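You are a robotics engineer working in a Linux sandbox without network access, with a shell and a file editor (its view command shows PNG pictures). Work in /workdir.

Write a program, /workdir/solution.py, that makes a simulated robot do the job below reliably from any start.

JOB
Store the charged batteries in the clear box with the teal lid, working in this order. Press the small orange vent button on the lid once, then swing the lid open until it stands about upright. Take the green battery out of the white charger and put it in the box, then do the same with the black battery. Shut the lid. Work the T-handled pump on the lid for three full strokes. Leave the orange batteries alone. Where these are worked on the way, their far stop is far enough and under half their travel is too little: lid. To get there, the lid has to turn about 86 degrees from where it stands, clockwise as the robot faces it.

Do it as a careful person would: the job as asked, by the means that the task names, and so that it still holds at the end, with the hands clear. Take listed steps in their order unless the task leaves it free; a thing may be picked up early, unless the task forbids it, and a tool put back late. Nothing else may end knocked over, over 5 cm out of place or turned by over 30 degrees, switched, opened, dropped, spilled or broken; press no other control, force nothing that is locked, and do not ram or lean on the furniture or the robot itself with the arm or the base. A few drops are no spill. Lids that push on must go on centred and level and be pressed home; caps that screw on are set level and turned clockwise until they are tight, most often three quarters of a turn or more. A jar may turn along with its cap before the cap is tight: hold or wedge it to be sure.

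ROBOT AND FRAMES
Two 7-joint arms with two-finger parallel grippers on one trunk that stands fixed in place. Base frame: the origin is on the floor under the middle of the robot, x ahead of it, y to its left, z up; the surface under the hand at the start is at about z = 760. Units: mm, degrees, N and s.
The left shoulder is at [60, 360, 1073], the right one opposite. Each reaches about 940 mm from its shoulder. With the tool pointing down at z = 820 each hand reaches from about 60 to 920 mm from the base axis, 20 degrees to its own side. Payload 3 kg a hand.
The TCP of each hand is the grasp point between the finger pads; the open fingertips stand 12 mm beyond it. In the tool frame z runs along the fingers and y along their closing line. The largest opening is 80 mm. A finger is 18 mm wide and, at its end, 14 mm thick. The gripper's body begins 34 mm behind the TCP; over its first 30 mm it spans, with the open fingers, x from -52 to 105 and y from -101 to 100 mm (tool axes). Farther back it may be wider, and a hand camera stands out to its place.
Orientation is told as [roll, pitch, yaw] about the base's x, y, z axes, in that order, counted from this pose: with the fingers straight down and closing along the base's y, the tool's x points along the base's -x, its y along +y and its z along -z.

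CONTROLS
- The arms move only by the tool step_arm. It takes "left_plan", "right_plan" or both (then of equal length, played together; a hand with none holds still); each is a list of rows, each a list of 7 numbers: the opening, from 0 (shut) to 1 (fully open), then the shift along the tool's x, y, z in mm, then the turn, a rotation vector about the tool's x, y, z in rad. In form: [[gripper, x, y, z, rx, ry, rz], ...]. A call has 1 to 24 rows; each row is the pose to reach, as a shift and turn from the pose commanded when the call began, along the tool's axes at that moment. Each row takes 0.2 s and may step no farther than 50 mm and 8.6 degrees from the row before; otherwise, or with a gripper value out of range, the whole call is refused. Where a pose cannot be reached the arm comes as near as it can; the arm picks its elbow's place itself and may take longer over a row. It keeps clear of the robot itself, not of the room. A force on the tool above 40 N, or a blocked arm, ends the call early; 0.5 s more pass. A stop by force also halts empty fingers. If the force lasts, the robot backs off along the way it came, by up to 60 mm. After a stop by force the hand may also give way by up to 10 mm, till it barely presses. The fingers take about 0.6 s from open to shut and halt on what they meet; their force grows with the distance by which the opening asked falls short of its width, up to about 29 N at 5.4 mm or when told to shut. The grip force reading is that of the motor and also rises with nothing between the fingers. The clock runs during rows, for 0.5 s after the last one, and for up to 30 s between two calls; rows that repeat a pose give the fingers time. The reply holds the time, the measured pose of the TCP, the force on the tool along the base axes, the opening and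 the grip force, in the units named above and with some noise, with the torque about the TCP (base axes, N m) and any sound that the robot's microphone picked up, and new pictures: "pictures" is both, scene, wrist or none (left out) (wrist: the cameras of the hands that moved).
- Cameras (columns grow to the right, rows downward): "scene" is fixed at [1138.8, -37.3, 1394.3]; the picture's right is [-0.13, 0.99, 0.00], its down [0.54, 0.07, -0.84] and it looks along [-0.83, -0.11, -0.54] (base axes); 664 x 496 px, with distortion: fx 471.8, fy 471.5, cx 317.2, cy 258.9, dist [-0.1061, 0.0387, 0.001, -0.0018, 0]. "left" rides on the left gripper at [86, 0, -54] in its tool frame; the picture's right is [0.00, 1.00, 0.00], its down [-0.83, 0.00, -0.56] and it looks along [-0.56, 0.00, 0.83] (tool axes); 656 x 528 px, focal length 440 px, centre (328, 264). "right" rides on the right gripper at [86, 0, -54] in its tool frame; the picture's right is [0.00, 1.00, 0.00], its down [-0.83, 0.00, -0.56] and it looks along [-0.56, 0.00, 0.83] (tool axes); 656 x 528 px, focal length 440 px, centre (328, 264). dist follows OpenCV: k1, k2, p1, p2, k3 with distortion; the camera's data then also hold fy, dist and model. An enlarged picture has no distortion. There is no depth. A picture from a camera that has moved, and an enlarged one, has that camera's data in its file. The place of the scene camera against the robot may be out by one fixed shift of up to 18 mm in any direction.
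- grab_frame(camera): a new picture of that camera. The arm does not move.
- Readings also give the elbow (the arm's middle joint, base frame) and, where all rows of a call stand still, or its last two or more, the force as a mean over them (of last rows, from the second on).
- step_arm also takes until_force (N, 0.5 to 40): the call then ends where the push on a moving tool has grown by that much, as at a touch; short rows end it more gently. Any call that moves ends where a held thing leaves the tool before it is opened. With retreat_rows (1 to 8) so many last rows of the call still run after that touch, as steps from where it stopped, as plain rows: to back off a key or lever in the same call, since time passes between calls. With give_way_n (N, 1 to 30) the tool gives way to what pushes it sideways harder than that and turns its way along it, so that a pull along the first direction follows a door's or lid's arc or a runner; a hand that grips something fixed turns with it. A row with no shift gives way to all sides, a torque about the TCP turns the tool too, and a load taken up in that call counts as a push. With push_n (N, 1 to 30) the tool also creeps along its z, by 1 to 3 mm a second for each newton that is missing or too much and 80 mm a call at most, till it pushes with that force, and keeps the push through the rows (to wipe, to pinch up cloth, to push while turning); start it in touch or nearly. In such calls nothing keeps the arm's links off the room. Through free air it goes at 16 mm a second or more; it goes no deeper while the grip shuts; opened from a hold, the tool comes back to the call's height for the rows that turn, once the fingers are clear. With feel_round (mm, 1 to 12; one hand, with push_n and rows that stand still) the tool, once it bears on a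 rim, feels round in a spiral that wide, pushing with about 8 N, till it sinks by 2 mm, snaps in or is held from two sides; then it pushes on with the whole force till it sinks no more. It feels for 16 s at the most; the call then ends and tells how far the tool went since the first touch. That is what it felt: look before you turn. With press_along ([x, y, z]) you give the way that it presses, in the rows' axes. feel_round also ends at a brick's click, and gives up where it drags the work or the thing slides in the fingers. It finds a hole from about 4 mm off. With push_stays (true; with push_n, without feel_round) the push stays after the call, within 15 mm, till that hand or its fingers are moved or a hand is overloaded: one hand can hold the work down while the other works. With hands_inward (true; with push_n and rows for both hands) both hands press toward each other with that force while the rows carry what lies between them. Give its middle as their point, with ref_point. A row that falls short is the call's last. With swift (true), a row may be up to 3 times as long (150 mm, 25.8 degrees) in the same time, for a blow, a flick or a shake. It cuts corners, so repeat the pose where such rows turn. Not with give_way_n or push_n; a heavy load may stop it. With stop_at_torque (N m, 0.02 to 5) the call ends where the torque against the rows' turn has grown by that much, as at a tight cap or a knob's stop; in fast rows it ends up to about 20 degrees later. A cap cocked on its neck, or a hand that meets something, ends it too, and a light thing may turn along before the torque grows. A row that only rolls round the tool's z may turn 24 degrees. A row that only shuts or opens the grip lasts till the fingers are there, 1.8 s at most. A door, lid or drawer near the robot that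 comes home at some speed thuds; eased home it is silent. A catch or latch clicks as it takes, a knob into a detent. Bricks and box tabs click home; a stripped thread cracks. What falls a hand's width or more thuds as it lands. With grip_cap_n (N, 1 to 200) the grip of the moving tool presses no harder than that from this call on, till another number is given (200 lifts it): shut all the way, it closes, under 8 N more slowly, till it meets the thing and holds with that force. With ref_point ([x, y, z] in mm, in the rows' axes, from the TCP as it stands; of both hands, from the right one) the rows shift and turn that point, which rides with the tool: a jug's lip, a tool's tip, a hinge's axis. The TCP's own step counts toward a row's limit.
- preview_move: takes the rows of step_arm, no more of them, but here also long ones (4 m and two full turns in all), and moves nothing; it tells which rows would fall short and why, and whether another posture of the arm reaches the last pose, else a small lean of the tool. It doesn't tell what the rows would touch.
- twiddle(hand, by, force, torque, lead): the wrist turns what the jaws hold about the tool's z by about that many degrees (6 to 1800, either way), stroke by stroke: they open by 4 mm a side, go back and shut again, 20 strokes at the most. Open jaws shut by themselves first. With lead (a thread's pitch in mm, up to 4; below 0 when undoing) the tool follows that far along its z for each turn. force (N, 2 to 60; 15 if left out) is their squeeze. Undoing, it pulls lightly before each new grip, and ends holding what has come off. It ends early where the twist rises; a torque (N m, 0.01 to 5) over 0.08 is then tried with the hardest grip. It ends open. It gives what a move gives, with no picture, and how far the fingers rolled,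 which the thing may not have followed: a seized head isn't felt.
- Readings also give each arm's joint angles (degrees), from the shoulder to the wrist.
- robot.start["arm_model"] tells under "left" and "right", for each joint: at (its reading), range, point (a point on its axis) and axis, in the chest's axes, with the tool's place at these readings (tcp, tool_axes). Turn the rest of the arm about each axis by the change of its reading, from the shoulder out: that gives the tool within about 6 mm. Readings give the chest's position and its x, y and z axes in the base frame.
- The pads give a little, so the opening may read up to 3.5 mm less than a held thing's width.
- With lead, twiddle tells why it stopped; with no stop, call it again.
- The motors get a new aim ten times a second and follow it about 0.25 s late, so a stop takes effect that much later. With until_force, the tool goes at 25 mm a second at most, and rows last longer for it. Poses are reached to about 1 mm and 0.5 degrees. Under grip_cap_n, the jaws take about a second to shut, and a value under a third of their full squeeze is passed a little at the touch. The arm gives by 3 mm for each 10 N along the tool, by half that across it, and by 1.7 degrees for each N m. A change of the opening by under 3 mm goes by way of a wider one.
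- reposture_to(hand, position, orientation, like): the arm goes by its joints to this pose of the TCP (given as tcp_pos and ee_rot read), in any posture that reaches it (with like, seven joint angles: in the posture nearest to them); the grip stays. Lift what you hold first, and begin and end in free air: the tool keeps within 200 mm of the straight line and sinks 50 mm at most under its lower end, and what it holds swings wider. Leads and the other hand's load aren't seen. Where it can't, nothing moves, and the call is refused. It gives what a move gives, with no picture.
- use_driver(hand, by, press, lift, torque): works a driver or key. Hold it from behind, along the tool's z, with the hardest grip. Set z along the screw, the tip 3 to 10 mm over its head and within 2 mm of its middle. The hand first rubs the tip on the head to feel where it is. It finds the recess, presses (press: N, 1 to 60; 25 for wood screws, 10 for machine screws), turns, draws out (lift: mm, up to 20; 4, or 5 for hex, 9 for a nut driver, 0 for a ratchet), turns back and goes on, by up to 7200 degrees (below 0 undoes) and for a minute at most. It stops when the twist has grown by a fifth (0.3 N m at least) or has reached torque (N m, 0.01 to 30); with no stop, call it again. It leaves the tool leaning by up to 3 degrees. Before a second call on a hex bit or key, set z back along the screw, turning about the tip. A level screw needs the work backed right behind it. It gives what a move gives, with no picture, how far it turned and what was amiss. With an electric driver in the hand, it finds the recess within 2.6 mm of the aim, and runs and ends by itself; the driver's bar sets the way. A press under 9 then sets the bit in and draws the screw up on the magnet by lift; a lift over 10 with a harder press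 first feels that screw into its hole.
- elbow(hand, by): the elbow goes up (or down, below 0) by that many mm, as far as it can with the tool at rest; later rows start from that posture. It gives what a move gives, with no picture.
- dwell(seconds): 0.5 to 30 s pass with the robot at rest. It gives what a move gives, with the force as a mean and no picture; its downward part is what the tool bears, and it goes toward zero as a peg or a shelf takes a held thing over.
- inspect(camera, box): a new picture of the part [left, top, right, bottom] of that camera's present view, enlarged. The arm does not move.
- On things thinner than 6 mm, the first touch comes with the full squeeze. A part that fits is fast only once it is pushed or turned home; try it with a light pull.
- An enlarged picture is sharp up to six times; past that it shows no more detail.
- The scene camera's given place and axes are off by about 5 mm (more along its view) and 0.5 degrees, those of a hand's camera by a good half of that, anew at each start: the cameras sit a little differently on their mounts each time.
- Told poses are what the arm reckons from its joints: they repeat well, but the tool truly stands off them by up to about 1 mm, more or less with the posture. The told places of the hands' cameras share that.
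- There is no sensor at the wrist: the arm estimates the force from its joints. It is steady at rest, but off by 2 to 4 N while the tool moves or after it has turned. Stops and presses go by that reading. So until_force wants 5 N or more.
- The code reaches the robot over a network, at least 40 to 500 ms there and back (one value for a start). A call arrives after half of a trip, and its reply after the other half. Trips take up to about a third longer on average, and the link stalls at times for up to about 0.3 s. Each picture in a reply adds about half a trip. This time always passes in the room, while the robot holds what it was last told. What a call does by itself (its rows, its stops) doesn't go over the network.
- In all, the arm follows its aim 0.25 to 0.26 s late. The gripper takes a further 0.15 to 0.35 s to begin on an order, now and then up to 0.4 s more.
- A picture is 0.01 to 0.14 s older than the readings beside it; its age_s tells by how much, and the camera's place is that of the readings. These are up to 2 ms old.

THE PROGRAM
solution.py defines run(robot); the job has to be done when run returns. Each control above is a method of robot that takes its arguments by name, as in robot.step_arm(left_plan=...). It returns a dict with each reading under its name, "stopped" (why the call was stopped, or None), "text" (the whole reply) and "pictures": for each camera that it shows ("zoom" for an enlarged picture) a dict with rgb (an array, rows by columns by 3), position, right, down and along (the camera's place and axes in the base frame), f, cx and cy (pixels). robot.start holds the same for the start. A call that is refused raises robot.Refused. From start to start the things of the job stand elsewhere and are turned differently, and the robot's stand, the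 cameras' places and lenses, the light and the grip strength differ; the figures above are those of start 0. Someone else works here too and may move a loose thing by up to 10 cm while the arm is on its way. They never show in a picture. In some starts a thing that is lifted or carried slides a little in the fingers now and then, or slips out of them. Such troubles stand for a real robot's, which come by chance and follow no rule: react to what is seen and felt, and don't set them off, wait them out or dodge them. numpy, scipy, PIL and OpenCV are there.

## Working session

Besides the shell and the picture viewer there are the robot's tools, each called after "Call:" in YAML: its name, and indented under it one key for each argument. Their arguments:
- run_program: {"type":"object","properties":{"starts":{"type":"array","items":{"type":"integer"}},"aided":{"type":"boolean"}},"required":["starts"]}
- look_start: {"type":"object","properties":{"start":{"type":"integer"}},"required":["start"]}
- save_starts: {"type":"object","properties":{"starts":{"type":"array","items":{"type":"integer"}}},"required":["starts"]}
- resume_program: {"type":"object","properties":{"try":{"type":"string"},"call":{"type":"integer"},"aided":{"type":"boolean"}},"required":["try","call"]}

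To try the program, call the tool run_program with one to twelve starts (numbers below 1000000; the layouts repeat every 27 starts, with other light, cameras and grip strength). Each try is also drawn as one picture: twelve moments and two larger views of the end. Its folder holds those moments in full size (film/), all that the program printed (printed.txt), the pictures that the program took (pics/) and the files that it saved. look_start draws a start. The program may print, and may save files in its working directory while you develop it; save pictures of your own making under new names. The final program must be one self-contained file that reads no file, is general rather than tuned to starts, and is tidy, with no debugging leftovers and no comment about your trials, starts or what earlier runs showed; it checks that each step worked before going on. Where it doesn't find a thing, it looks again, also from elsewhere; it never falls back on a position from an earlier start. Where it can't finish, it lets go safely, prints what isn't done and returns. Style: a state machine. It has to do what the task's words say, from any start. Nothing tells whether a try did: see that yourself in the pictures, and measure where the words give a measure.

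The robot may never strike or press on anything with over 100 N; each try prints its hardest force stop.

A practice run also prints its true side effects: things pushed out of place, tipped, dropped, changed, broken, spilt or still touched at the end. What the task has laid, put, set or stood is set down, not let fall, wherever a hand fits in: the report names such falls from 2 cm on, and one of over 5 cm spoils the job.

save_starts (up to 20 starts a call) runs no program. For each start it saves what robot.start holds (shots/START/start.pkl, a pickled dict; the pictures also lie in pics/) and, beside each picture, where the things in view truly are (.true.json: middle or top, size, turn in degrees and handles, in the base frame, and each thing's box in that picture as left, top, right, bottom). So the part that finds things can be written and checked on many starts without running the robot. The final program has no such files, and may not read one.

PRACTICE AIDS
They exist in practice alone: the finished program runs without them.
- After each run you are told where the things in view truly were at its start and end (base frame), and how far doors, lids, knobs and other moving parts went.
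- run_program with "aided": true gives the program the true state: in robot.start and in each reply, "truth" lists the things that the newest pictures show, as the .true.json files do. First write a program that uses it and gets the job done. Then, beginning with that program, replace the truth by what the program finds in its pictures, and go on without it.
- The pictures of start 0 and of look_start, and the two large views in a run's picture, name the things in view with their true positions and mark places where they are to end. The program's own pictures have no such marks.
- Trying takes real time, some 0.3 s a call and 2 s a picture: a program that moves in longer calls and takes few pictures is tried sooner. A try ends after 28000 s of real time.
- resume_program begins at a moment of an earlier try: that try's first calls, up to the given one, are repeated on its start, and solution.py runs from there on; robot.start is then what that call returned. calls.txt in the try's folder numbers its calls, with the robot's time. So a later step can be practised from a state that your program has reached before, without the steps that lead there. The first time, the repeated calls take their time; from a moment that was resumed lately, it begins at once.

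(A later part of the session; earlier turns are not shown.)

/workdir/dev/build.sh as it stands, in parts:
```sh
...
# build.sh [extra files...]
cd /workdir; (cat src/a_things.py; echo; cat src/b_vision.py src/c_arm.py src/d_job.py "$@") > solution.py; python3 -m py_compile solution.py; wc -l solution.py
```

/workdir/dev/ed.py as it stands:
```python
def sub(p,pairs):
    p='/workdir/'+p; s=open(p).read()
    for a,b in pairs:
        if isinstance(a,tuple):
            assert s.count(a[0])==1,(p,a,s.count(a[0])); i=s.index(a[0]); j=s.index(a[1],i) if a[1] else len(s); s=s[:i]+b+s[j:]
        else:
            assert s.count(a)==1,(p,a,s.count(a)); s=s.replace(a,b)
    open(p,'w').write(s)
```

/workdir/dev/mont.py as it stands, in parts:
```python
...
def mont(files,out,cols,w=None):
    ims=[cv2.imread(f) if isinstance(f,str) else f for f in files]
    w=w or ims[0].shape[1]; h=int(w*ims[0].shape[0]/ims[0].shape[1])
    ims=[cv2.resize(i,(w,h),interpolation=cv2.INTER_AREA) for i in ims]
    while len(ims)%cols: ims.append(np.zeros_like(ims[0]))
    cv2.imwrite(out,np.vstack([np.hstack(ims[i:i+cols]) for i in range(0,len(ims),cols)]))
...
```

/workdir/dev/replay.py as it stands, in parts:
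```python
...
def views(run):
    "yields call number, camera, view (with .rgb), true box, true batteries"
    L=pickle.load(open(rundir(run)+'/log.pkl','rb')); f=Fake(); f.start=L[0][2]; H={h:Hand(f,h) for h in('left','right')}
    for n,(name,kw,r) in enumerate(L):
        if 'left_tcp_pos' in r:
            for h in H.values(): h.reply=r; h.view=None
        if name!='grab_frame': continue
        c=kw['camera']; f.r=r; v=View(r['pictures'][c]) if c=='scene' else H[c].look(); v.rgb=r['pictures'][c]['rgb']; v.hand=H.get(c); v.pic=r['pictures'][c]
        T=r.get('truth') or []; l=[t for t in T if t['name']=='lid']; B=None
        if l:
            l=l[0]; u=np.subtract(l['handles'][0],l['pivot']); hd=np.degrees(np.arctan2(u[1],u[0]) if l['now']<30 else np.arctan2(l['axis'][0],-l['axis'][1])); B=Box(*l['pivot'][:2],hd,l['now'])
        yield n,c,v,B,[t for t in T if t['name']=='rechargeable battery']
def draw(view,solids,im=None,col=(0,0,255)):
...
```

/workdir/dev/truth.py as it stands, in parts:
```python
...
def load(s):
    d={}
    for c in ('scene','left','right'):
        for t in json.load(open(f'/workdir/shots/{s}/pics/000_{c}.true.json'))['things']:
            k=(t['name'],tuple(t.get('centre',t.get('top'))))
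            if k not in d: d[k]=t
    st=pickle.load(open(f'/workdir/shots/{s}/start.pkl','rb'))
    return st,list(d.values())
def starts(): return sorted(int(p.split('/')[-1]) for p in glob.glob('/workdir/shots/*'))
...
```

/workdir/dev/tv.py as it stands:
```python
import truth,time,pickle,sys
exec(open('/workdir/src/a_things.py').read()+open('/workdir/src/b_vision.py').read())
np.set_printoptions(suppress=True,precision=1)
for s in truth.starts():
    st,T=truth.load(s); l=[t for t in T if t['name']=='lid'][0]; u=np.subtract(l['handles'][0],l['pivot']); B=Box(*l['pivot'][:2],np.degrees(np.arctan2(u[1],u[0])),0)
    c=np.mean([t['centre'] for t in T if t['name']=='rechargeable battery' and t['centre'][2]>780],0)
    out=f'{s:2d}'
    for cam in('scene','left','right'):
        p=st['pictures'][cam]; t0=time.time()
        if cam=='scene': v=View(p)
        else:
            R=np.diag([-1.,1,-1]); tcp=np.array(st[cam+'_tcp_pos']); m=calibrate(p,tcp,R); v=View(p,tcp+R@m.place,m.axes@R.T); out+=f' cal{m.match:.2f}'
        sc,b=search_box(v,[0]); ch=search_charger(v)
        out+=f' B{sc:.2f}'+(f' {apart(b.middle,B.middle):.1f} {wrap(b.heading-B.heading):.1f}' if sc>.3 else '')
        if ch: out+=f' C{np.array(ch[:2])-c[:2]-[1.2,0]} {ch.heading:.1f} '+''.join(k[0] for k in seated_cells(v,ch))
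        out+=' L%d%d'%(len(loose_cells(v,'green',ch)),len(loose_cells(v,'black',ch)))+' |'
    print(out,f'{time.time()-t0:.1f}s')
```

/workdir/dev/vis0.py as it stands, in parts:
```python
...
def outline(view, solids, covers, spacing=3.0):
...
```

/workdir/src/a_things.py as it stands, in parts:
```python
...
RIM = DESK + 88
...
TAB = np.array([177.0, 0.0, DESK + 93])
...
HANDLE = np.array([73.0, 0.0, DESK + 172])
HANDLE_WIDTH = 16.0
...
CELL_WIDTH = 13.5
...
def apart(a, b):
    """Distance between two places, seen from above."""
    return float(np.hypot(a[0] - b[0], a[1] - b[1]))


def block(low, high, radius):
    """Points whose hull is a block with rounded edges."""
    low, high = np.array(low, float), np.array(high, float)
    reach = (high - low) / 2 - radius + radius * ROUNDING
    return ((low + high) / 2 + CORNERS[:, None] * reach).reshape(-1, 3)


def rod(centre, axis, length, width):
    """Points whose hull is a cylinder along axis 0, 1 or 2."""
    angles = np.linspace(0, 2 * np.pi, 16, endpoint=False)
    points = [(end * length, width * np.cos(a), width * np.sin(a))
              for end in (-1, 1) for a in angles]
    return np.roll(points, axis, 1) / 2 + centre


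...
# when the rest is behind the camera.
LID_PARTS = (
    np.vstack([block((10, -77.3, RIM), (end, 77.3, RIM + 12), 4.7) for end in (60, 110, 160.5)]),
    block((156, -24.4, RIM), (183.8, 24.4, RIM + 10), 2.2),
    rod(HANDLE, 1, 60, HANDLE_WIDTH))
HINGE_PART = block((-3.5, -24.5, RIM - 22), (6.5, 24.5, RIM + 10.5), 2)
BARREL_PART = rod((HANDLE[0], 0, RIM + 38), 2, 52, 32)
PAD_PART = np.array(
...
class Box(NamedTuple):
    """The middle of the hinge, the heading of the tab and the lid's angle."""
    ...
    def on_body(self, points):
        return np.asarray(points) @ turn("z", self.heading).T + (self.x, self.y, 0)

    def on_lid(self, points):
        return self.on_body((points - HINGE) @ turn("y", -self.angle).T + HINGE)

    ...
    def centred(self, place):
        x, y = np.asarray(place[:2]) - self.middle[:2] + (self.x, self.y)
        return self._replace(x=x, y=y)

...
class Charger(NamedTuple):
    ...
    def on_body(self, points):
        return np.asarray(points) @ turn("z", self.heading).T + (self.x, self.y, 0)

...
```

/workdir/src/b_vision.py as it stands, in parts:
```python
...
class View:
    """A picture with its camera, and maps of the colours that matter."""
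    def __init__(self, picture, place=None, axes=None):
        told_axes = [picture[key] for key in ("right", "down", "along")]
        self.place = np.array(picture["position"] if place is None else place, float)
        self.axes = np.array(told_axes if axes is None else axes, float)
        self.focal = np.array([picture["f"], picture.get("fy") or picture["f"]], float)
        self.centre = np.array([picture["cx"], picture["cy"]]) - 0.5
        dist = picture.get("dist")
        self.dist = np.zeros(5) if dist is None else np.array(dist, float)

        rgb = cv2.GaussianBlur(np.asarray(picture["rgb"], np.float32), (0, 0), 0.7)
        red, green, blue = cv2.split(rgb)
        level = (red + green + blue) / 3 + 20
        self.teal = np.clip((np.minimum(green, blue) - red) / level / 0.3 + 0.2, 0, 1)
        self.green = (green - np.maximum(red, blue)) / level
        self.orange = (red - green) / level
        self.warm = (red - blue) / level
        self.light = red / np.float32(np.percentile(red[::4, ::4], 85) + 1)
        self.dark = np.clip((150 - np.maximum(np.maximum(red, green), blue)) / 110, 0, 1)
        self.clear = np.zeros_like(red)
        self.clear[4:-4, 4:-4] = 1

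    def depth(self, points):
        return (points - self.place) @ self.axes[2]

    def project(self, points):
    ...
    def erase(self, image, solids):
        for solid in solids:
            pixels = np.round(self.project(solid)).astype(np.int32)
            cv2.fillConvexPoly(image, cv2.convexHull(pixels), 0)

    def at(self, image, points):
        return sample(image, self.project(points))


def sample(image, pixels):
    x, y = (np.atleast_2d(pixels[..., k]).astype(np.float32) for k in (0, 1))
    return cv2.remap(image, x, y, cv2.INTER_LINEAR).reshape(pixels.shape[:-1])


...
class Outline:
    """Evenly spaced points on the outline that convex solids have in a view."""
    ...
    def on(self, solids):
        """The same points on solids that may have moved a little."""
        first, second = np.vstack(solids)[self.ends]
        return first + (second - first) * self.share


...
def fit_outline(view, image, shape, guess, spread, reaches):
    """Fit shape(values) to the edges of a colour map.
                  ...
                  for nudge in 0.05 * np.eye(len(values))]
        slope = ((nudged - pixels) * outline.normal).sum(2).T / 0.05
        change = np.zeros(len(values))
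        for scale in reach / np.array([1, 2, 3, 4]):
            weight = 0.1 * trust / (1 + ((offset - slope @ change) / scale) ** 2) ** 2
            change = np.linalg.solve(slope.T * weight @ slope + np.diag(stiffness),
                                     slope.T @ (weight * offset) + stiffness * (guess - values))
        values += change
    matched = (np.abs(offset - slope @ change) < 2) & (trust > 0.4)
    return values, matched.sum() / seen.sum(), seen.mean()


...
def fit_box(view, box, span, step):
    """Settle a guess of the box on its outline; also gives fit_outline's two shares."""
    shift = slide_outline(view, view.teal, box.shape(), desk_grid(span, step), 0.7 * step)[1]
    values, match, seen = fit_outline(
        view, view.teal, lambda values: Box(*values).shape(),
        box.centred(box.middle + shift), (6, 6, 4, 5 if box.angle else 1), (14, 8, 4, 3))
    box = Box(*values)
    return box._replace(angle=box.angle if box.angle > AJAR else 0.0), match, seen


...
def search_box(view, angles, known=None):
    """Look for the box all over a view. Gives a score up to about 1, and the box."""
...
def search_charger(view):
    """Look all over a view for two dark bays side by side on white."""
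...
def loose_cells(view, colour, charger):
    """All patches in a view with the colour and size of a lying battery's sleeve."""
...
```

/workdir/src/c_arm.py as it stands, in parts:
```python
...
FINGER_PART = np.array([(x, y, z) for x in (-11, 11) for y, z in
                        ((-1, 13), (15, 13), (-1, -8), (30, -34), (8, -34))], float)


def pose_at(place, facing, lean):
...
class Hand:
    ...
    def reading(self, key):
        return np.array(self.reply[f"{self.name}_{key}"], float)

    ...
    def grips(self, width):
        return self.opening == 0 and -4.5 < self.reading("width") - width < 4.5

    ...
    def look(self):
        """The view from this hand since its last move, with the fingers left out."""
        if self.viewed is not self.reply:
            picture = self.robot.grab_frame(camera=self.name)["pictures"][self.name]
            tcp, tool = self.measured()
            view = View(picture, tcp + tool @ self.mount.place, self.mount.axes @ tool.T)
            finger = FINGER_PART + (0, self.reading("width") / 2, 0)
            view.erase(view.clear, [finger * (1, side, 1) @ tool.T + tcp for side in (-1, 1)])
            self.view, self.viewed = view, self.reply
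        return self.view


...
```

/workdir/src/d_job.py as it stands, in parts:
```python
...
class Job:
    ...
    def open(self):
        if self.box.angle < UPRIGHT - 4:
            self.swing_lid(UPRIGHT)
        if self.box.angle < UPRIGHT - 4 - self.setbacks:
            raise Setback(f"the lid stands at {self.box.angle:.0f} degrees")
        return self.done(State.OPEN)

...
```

View /tmp/m.jpg

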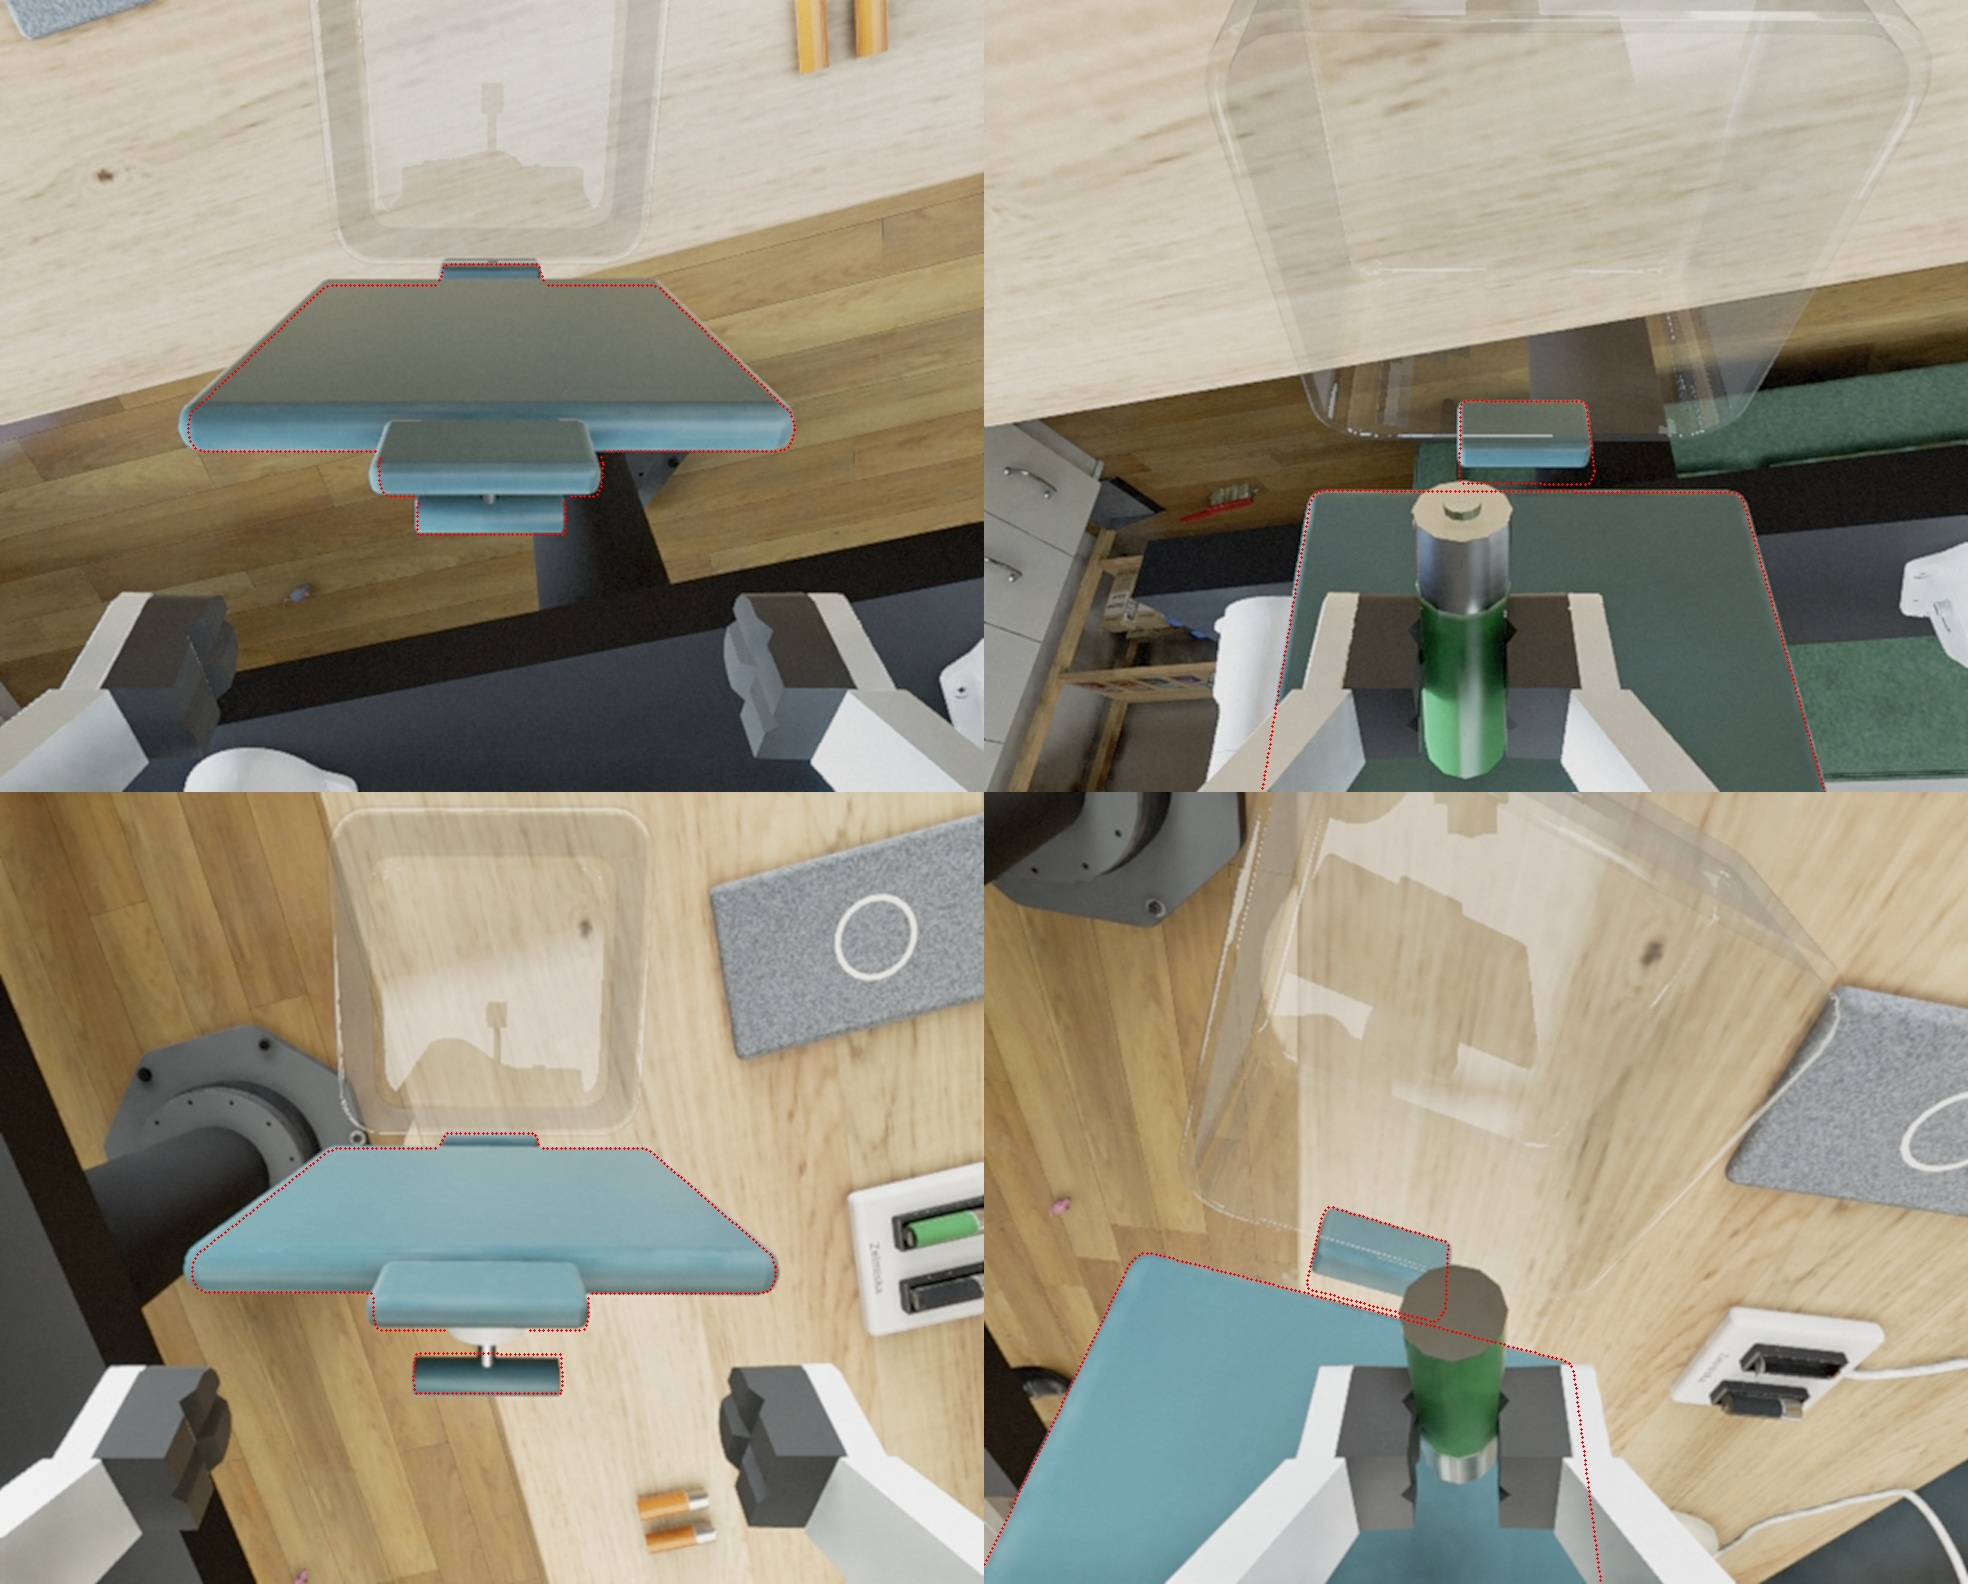

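```bash
cd /workdir && python3 - <<'E'
import sys; sys.path.insert(0,'dev')
from ed import sub
sub('src/b_vision.py',[
("        self.teal = np.clip((np.minimum(green, blue) - red) / level / 0.3 + 0.2, 0, 1)\n",
"""        tint = (green - red + 0.3 * (green - blue)) / level     # about 0 for wood and for greys
        tint -= np.median(tint[level > np.percentile(level, 60) - 1])
        self.teal = np.clip(tint / 0.25 + 0.15, 0, 1)
"""),
("""    matched = (np.abs(offset - slope @ change) < 2) & (trust > 0.4)
""","""    leeway = 1.2 + view.focal[0] / view.depth(outline.on(solids))
    matched = (np.abs(offset - slope @ change) < leeway) & (trust > 0.4)
"""),
("(14, 8, 4, 3))","(14, 8, 6, 5))"),
])
sub('src/c_arm.py',[
('''        """The view from this hand since its last move, with the fingers left out."""''','''        """The view from this hand since its last move, without the fingers and their load."""'''),
("""            view.erase(view.clear, [finger * (1, side, 1) @ tool.T + tcp for side in (-1, 1)])
""","""            parts = [finger, finger * (1, -1, 1)] + [LOAD_PART] * self.grips(CELL_WIDTH)
            view.erase(view.clear, [part @ tool.T + tcp for part in parts])
"""),
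("""(30, -34), (8, -34))], float)
""","""(30, -34), (8, -34))], float)
LOAD_PART = block((-30, -9, -3), (30, 9, 20), 4)
"""),
("return self.opening == 0 and -4.5 < self.reading(\"width\") - width < 4.5","return bool(self.opening == 0 and abs(self.reading(\"width\") - width) < 4.5)")
])
E
cat > /tmp/t3.py <<'E'
exec(open('/workdir/dev/replay.py').read().split("if __name__")[0])
from scipy.optimize import least_squares
D0=dict(x0=10,x1=160.5,w=77.3,z0=0,z1=12,r=4.7,t1=183.8,tw=24.4,tz0=0,tz1=10,hx0=-3.5,hx1=6.5,hw=24.5,hz0=-22,hz1=3,hl=60,hd=16)
def shape(d,b):
    d=dict(zip(D0,d)); B=Box(*b[:4])
    parts=(np.vstack([block((d['x0'],-d['w'],RIM+d['z0']),(e,d['w'],RIM+d['z1']),d['r']) for e in(60,110,d['x1'])]),block((156,-d['tw'],RIM+d['tz0']),(d['t1'],d['tw'],RIM+d['tz1']),2.2),rod(HANDLE,1,d['hl'],d['hd']))
    h=block((d['hx0'],-d['hw'],RIM+d['hz0']),(d['hx1'],d['hw'],RIM+d['hz1']),2)
    return [B.on_lid(p)+(0,0,b[4]) for p in parts]+[B.on_body(h)+(0,0,b[4])],[B.on_lid(BARREL_PART)]
V=[]
for run in('6','7.1','7.6','7.11'):
    k=0
    for n,c,v,B,bats in views(run):
        if B and c!='scene':
            b,m,s=fit_box(v,B,9,3)
            if m>.5 and s>.2 and k<18: V.append((v,B)); k+=1
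d=np.array(list(D0.values()),float)
for it in range(3):
    H=np.eye(len(d))*.5; g=np.zeros(len(d)); ms=[];dz=[]
    for v,B in V:
        b,m,s=fit_outline(v,v.teal,lambda x:shape(d,x),[*B,0],(3,3,1,.3,2),(12,8,5)); ms.append(m); dz.append(b[4])
        S=shape(d,b); o=Outline(v,*S); px=v.project(o.on(S[0])); st=np.arange(-9,9.1,.5); L=px[:,None]+st[:,None]*o.normal[:,None]
        seen=sample(v.clear,L).min(1)>.9; pr=sample(v.teal,L); dr=pr[:,:-4]-pr[:,4:]; near=np.abs(np.arange(dr.shape[1])-dr.argmax(1)[:,None])<=3
        pk=near*np.clip(dr-dr.max(1,keepdims=True)/2,0,None)+1e-9; off=pk@st[2:-2]/pk.sum(1); w=seen*(dr.max(1)>.25)/(1+(off/3)**2)**2*.1
        J=np.array([((v.project(o.on(shape(d+.05*e,b)[0]))-px)*o.normal).sum(1)/.05 for e in np.eye(len(d))]).T
        K=np.array([((v.project(o.on(shape(d,b+.05*e)[0]))-px)*o.normal).sum(1)/.05 for e in np.eye(5)]).T
        P=np.diag(1/np.array([1.5,1.5,.4,.3,1.5])**2); A=np.linalg.inv(K.T*w@K+P); C=J.T*w@K
        H+=J.T*w@J-C@A@C.T; g+=J.T@(w*off)-C@A@(K.T@(w*off)+P@(np.r_[B,0]-b))
    d+=np.linalg.solve(H,g); print(np.mean(ms).round(3),dict(zip(D0,d.round(1).tolist())))
print(np.round(ms,2).tolist()); print(np.array(dz))
E
python3 /tmp/t3.py
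```

```text
0.929 {'x0': 9.4, 'x1': 161.4, 'w': 77.8, 'z0': -0.9, 'z1': 11.8, 'r': 5.3, 't1': 185.1, 'tw': 24.6, 'tz0': 0.9, 'tz1': 8.9, 'hx0': -5.7, 'hx1': 7.2, 'hw': 24.4, 'hz0': -22.4, 'hz1': 0.4, 'hl': 60.0, 'hd': 16.1}
0.93 {'x0': 9.4, 'x1': 161.6, 'w': 77.9, 'z0': -1.0, 'z1': 11.8, 'r': 5.5, 't1': 185.3, 'tw': 24.7, 'tz0': 1.2, 'tz1': 8.7, 'hx0': -6.3, 'hx1': 7.2, 'hw': 24.4, 'hz0': -22.2, 'hz1': -0.0, 'hl': 59.8, 'hd': 16.0}
0.928 {'x0': 9.3, 'x1': 161.6, 'w': 77.9, 'z0': -1.0, 'z1': 11.7, 'r': 5.6, 't1': 185.3, 'tw': 24.7, 'tz0': 1.3, 'tz1': 8.6, 'hx0': -6.5, 'hx1': 7.3, 'hw': 24.4, 'hz0': -22.3, 'hz1': -0.2, 'hl': 59.7, 'hd': 16.0}
[1.0, 1.0, 1.0, 1.0, 1.0, 0.85, 1.0, 1.0, 0.84, 1.0, 1.0, 1.0, 1.0, 0.99, 1.0, 1.0, 1.0, 1.0, 0.95, 0.85, 1.0, 0.92, 1.0, 0.99, 1.0, 0.98, 0.98, 0.8, 0.87, 0.85, 0.89, 0.83, 0.98, 0.65, 0.71, 0.89, 0.81, 0.8, 0.89, 0.85, 0.78, 0.88, 0.65, 0.73, 0.89, 1.0, 1.0, 1.0, 1.0, 0.98, 0.86, 1.0, 0.91, 1.0, 1.0, 0.99, 0.99, 0.99]
[ 0.2  0.1  0.3  0.   0.   0.1  0.   0.   0.7  0.7  0.3  0.5  0.6  0.6  0.5  0.8  0.8  1.1  0.6  0.6  0.4  0.7  0.7  0.7  1.3  0.9  0.8  1.1  1.4  1.2  1.3  1.1  1.5  1.6  0.3 -0.8  2.1  0.4 -0.8
  2.3  0.4 -0.9  2.2  0.3 -0.9  1.1  1.   1.3  1.1  2.1  0.9  1.2  1.6  2.3  1.   1.   0.9  0.9]
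```

```bash
cd /workdir && python3 - <<'E'
import sys; sys.path.insert(0,'dev')
from ed import sub
sub('src/a_things.py',[
(("LID_PARTS = (","BARREL_PART ="),"""LID_PARTS = (
    np.vstack([block((9.5, -78, RIM - 1), (end, 78, RIM + 12), 5.5) for end in (60, 110, 161.5)]),
    block((156, -24.7, RIM + 1), (185, 24.7, RIM + 9), 2.2),
    rod(HANDLE, 1, 60, HANDLE_WIDTH))
HINGE_PART = block((-6.5, -24.5, RIM - 22), (7, 24.5, RIM), 2)
""")])
E
cat > dev/ev.py <<'E'
exec(open('/workdir/dev/replay.py').read().split("if __name__")[0])
rng=np.random.default_rng(0)
def err(b,B): return max(apart(b.middle,B.middle),np.linalg.norm(b.on_lid(TAB)-B.on_lid(TAB)))
for run in sys.argv[1:]:
    out=[]
    for n,c,v,B,bats in views(run):
        if not B: continue
        b,m,s=fit_box(v,B,9,3)
        if s<.2: continue
        o=f'{n}{c[0]} a{B.angle:.0f} m{m:.2f} s{s:.1f} e{err(b,B):.1f}'
        if c=='scene':
            sc,b=search_box(v,(0,30,60,90)); o+=f' S{sc:.2f} e{err(b,B) if b else 0:.0f}'
        else:
            a=rng.uniform(0,6.3); r=rng.uniform(15,100); G=B._replace(heading=B.heading+rng.uniform(-20,20)); G=G.centred(B.middle+(r*np.cos(a),r*np.sin(a),0))
            t,m2,s2=fit_box(v,G,9,3)
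            if err(t,B)>6 and m2>.4: o+=f' FALSE{m2:.2f}/{s2:.1f}/{err(t,B):.0f}'
            sc,b=search_box(v,[B.angle],G); o+=f' S{sc:.2f} e{err(b,B) if b else 0:.0f}'
        out.append(o)
    print(run,' | '.join(out))
E
time python3 dev/ev.py 6 7.1 7.6 7.11; python3 dev/tv.py
```

```text
6 3s a-0 m0.74 s1.0 e2.3 S0.74 e2 | 6l a-0 m1.00 s0.7 e0.7 S0.99 e1 | 10l a-0 m1.00 s0.7 e1.2 S1.00 e1 | 12l a-0 m1.00 s0.7 e0.9 S1.00 e1 | 20l a84 m1.00 s1.0 e0.6 S1.00 e1 | 21l a84 m1.00 s1.0 e0.6 S1.00 e1 | 35l a84 m0.85 s0.3 e2.5 S0.39 e2 | 41l a84 m1.00 s0.5 e1.1 S0.67 e1 | 42l a84 m1.00 s0.5 e1.1 S0.67 e1 | 58r a84 m0.83 s0.3 e1.1 S0.30 e1 | 64r a84 m1.00 s0.5 e0.8 S0.65 e1 | 66r a84 m1.00 s1.0 e1.0 S1.00 e1 | 74r a-0 m1.00 s0.9 e1.1 S1.00 e1 | 76r a-0 m1.00 s0.7 e1.5 S1.00 e1 | 88r a-0 m0.99 s0.7 e0.3 S0.99 e0
7.1 3s a-0 m0.86 s1.0 e13.6 S0.88 e14 | 6l a-0 m1.00 s0.8 e0.9 S1.00 e1 | 8l a-0 m1.00 s0.8 e1.0 S1.00 e1 | 12l a-0 m1.00 s0.8 e0.9 S1.00 e1 | 14l a-0 m1.00 s0.7 e0.4 S0.97 e0 | 21l a89 m0.99 s1.0 e0.3 S0.99 e0 | 34r a89 m0.85 s0.3 e1.3 FALSE0.45/0.3/30 S0.32 e3 | 40r a89 m1.00 s0.4 e0.9 S0.63 e1 | 51r a89 m0.92 s0.2 e4.4 S0.27 e6 | 57r a89 m1.00 s0.4 e0.6 S0.62 e0 | 62l a89 m0.99 s1.0 e0.9 S0.99 e1 | 69l a0 m1.00 s0.7 e1.4 S1.00 e1 | 71l a0 m0.98 s0.7 e1.4 S0.98 e1 | 83l a-0 m0.98 s0.7 e1.0 S0.98 e1
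7.6 3s a-0 m0.93 s1.0 e11.3 S0.93 e11 | 7r a-0 m0.86 s0.8 e2.3 S0.86 e2 | 9r a-0 m0.89 s0.7 e2.0 S0.89 e2 | 13r a-0 m0.89 s0.7 e2.1 S0.89 e2 | 15r a-0 m0.87 s1.0 e2.5 S0.87 e2 | 22r a88 m0.84 s1.0 e2.5 S0.76 e2 | 25r a88 m0.96 s0.9 e1.8 S0.96 e2 | 26s a88 m0.78 s1.0 e12.0 S0.77 e13 | 27s a88 m0.78 s1.0 e11.9 S0.79 e13 | 42r a88 m0.54 s0.4 e6.2 S0.34 e3 | 45r a88 m0.74 s0.3 e3.5 S0.36 e8 | 46s a88 m0.45 s1.0 e14.2 S0.46 e15 | 50r a88 m0.89 s0.9 e2.3 S0.89 e2 | 53r a88 m0.72 s0.5 e1.1 S0.51 e2 | 56r a88 m0.80 s0.3 e2.4 S0.37 e2 | 57s a88 m0.45 s1.0 e13.7 S0.52 e14 | 61r a88 m0.88 s0.9 e1.8 S0.89 e2 | 64r a88 m0.78 s0.6 e1.2 S0.67 e2 | 67r a88 m0.78 s0.3 e1.7 S0.37 e2 | 68s a88 m0.47 s1.0 e13.8 S0.57 e14 | 72r a88 m0.88 s0.9 e2.2 S0.88 e2 | 75r a88 m0.59 s0.4 e3.4 S0.37 e4 | 78r a88 m0.79 s0.3 e4.1 S0.38 e5 | 79s a88 m0.48 s1.0 e13.7 S0.52 e14 | 83r a88 m0.90 s0.9 e2.0 S0.90 e2 | 89r a88 m0.87 s0.3 e1.6 S0.42 e2 | 90s a88 m0.53 s1.0 e13.6 S0.63 e15 | 93r a88 m1.00 s1.0 e2.0 S1.00 e2 | 94s a88 m0.81 s1.0 e12.0 S0.82 e14 | 100r a88 m0.97 s0.9 e1.7 S0.97 e2 | 101s a88 m0.78 s1.0 e12.0 S0.78 e13 | 102s a88 m0.78 s1.0 e11.9 S0.78 e13 | 114r a88 m0.80 s0.5 e5.0 S0.56 e5 | 117r a88 m0.78 s0.3 e2.0 S0.33 e3 | 118s a88 m0.47 s1.0 e13.8 S0.51 e589 | 122r a88 m0.88 s0.9 e2.0 S0.88 e2 | 125r a88 m0.81 s0.5 e3.2 S0.23 e127 | 131r a88 m0.86 s0.8 e2.4 S0.28 e92 | 132s a88 m0.61 s1.0 e10.0 S0.62 e14 | 134r a88 m0.99 s0.4 e5.8 S0.52 e6 | 136r a88 m0.92 s1.0 e1.4 S0.92 e1 | 139r a88 m0.98 s0.9 e2.0 S0.98 e2 | 140s a88 m0.77 s1.0 e11.8 S0.77 e13 | 142r a88 m0.92 s1.0 e1.4 S0.92 e1 | 143s a88 m0.82 s1.0 e11.8 S0.83 e14 | 145r a88 m0.89 s1.0 e2.6 S0.82 e3 | 146s a88 m0.80 s1.0 e11.8 S0.83 e14 | 148r a88 m0.90 s1.0 e1.5 S0.90 e2 | 151r a88 m0.95 s0.8 e2.0 S0.95 e2 | 152s a88 m0.77 s1.0 e11.8 S0.79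 e13 | 154r a88 m0.89 s1.0 e2.3 S0.88 e2 | 155s a88 m0.80 s1.0 e11.8 S0.80 e13 | 157r a88 m0.87 s1.0 e2.7 S0.80 e3 | 158s a88 m0.79 s1.0 e11.9 S0.79 e14 | 160r a88 m0.92 s1.0 e0.9 S0.94 e1
7.11 3s a-0 m0.83 s1.0 e12.0 S0.83 e12 | 6l a-0 m1.00 s0.8 e1.8 S1.00 e2 | 8l a-0 m1.00 s0.8 e1.4 S1.00 e1 | 12l a-0 m1.00 s0.8 e1.4 S1.00 e1 | 14l a-0 m1.00 s0.8 e1.3 S1.00 e1 | 21l a90 m0.86 s1.0 e0.7 S0.86 e1 | 32l a90 m0.86 s0.3 e1.8 S0.34 e4 | 38l a90 m1.00 s0.5 e1.1 S0.67 e1 | 54r a90 m0.91 s0.4 e2.6 S0.50 e3 | 60r a90 m1.00 s0.5 e2.9 S0.30 e142 | 65l a90 m1.00 s1.0 e1.1 S1.00 e1 | 72l a1 m0.99 s0.9 e1.9 S0.99 e2 | 74l a1 m0.99 s0.7 e2.1 S0.99 e2 | 86l a-0 m0.99 s0.7 e0.8 S0.99 e1
 0 B0.73 2.3 0.3 C[ 3.9 -2. ] -0.1 bg L10 | cal0.95 B0.44 0.9 0.0 C[-1.3  0.4] -0.0 bg L11 | cal0.93 B0.54 0.9 -0.0 C[-0.7  0. ] -0.1 bg L10 | 1.6s
 1 B0.88 13.9 -0.5 C[-6.7 10.9] 0.1 bg L10 | cal0.96 B0.26 C[-0.2 -2.4] 0.1 bg L10 | cal0.95 B0.37 1.0 -0.1 C[ 1.8 -0.7] -0.0 bg L10 | 1.6s
 2 B0.99 17.4 1.0 C[-11.9   0.1] 0.0 bg L10 | cal0.96 B0.55 1.1 0.1 C[ 2.7 -0.8] 0.0 bg L10 | cal0.88 B0.11 C[0.5 1.7] -0.1 bg L10 | 1.5s
 3 B1.00 14.8 0.4 C[-13.7  -1.7] 0.3 bg L10 | cal0.94 B0.18 L10 | cal0.88 B0.81 0.2 -0.1 C[-0.4 -1.7] -0.2 bg L10 | 1.8s
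 4 B0.65 5.6 0.1 C[ 4.6 -3.2] 0.2 bg L10 | cal0.95 B0.23 C[ 1.4 -2.2] 0.0 bg L10 | cal0.85 B0.17 C[0.3 2. ] 0.0 bg L10 | 1.6s
 5 B0.53 17.6 -1.1 C[10.1 -9.8] 0.3 bg L10 | cal0.98 B0.19 C[ 1.2 -1.3] -0.1 bg L10 | cal0.95 B0.99 1.5 0.0 C[ 1.5 -2.3] 0.1 bg L10 | 1.7s
 6 B0.92 11.2 0.3 C[11.1  0.9] 0.6 bg L10 | cal0.94 B0.50 1.4 -0.0 C[ 3.9 -5.2] -0.2 bg L11 | cal0.92 B0.41 3.0 0.1 C[-0.5  2.9] 0.2 bg L11 | 1.7s
 7 B0.80 8.8 2.4 C[-6.8  4.8] 0.3 bg L10 | cal0.94 B0.49 1.6 -0.0 C[-2.  -2.4] 0.1 bg L10 | cal0.90 B0.77 2.1 -0.2 C[ 1.8 -1.5] 0.0 bg L10 | 1.4s
 8 B0.94 8.8 1.0 C[-8.1  4.5] 0.3 bg L10 | cal0.83 B0.17 L10 | cal0.97 B0.15 C[ 0.7 -0.9] 0.2 bg L10 | 1.8s
 9 B0.88 11.3 -0.2 C[8.5 7.7] 0.3 bg L10 | cal0.94 B0.33 1.2 -0.2 C[-0.3 -1.4] 0.1 bg L10 | cal0.91 B0.38 1.8 -0.0 C[-1.2  1.2] 0.2 bg L10 | 1.7s
10 B0.95 19.4 -1.2 C[-16.4 -11.9] 0.3 bg L10 | cal0.93 B0.79 1.9 -0.4 C[ 1.2 -5.1] -0.2 bg L10 | cal0.94 B1.00 2.3 -0.2 C[4.2 2.5] 0.2 bg L10 | 1.7s
11 B0.83 12.2 -0.2 C[-8.8 -9.2] 0.3 bg L11 | cal0.91 B1.00 1.9 0.3 L10 | cal0.88 B0.68 2.7 0.6 C[5.1 3.5] 0.3 bg L10 | 1.6s
12 B0.78 24.2 -2.3 C[-21.2  -5.3] 0.6 bg L10 | cal0.97 B0.69 0.9 0.2 C[ 0.9 -3.6] -0.1 bg L10 | cal0.85 B0.60 1.5 -0.2 C[1.2 0.9] 0.1 bg L11 | 1.6s
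13 B0.80 20.5 -2.4 C[ 5.5 15.6] 0.4 bg L11 | cal0.91 B0.70 2.6 0.1 C[2.6 0.4] -0.1 bg L10 | cal0.95 B0.95 1.5 0.1 C[0.5 0.6] 0.1 bg L10 | 1.7s
14 B0.99 17.6 0.2 C[ 15.4 -10.2] 0.1 bg L00 | cal0.98 B0.11 C[ 0.7 -2.3] -0.0 bg L10 | cal0.89 B0.13 C[ 2.4 -1.3] -0.1 bg L11 | 1.6s
15 B0.69 19.4 -0.3 C[ 11.  -16.8] 0.3 bg L10 | cal0.92 B0.70 1.6 -0.2 C[-0.1 -4.6] -0.1 bg L10 | cal0.86 B0.49 2.6 -0.1 C[-3.7 -1.4] -0.1 bg L10 | 1.4s
16 B0.48 12.6 -1.8 L10 | cal0.91 B1.00 2.5 -0.4 C[ 3.8 -4.9] -0.3 bg L10 | cal0.90 B0.16 C[-2.4  1. ] 0.3 bg L10 | 1.7s
17 B0.96 17.2 1.4 C[-17.1   3.1] 0.1 bg L10 | cal0.91 B0.70 0.2 0.1 C[ 0.8 -2.6] -0.0 bg L10 | cal0.87 B0.41 2.4 0.1 C[-2.3 -0.1] 0.2 bg L10 | 1.9s
18 B0.68 7.3 1.8 C[-7.   8.4] -0.0 bg L10 | cal0.97 B0.37 2.0 0.0 C[-0.1 -3.4] -0.1 bg L11 | cal0.84 B0.57 0.3 0.3 C[2.  1.4] 0.3 bg L10 | 1.8s
19 B0.59 12.4 2.2 C[10.8 -3. ] 0.5 bg L10 | cal0.99 B0.32 2.6 0.1 C[ 3.7 -1.7] 0.0 bg L10 | cal0.83 B0.14 C[-0.2  1.9] 0.1 bg L10 | 1.7s
real	0m30.182s
user	0m30.125s
sys	0m0.348s
```

```bash
cd /workdir && cat > dev/lc.py <<'E'
exec(open('/workdir/dev/replay.py').read().split("if __name__")[0])
import truth
ims={'TP':[],'FP':[],'FN':[]}
def crop(v,p,txt):
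    px=v.project(np.array(p,float)); h=45*v.focal[0]/v.depth(np.array(p,float)); k=60/h
    im=cv2.warpAffine(v.rgb[:,:,::-1].copy(),np.array([[k,0,60-k*px[0]],[0,k,60-k*px[1]]]),(120,120)); cv2.putText(im,txt,(1,10),0,.4,(0,0,255),1); return im
def check(v,ch,loose,txt,seated):
    found=[(c,x) for c in('green','black') for x in loose_cells(v,c,ch)]
    for c,x in found:
        d=min([apart(x.place,t) for t in loose]+[999]); 
        if min([apart(x.place,t) for t in seated]+[999])<40 and c=='green': continue
        ims['TP' if d<30 else 'FP'].append(crop(v,x.place,f'{txt} {c[0]} {d:.0f}'))
    for t in loose:
        if v.at(v.clear,np.array([t],float))[0]>.9 and min([apart(x.place,t) for c,x in found]+[999])>(14 if not v.dist.any() else 30): ims['FN'].append(crop(v,t,txt+' FN'))
for run in sys.argv[1:]:
    ch=None
    for n,c,v,B,bats in views(run):
        ch=search_charger(v) or ch
        check(v,ch,[t['centre'] for t in bats if t['centre'][2]<780 and not(t['yaw']==-90 and t['centre'][2]==767)],f'{run}.{n}{c[0]}',[t['centre'] for t in bats if t['centre'][2]>=780]+[[*ch[:2]]])
for s in truth.starts():
    st,T=truth.load(s)
    for cam in('scene','left','right'):
        v=View(st['pictures'][cam]); v.rgb=st['pictures'][cam]['rgb']; ch=search_charger(v); check(v,ch,[],f's{s}{cam[0]}',[t['centre'] for t in T if t['name']=='rechargeable battery' and t['centre'][2]>780])
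print({k:len(x) for k,x in ims.items()})
mont(ims['FP'][:48]+ims['FN'][:32]+ims['TP'][:32],'/tmp/m.jpg',16,120)
E
python3 dev/lc.py 6 7.1 7.6 7.11
```

```text
{'TP': 40, 'FP': 48, 'FN': 28}
```

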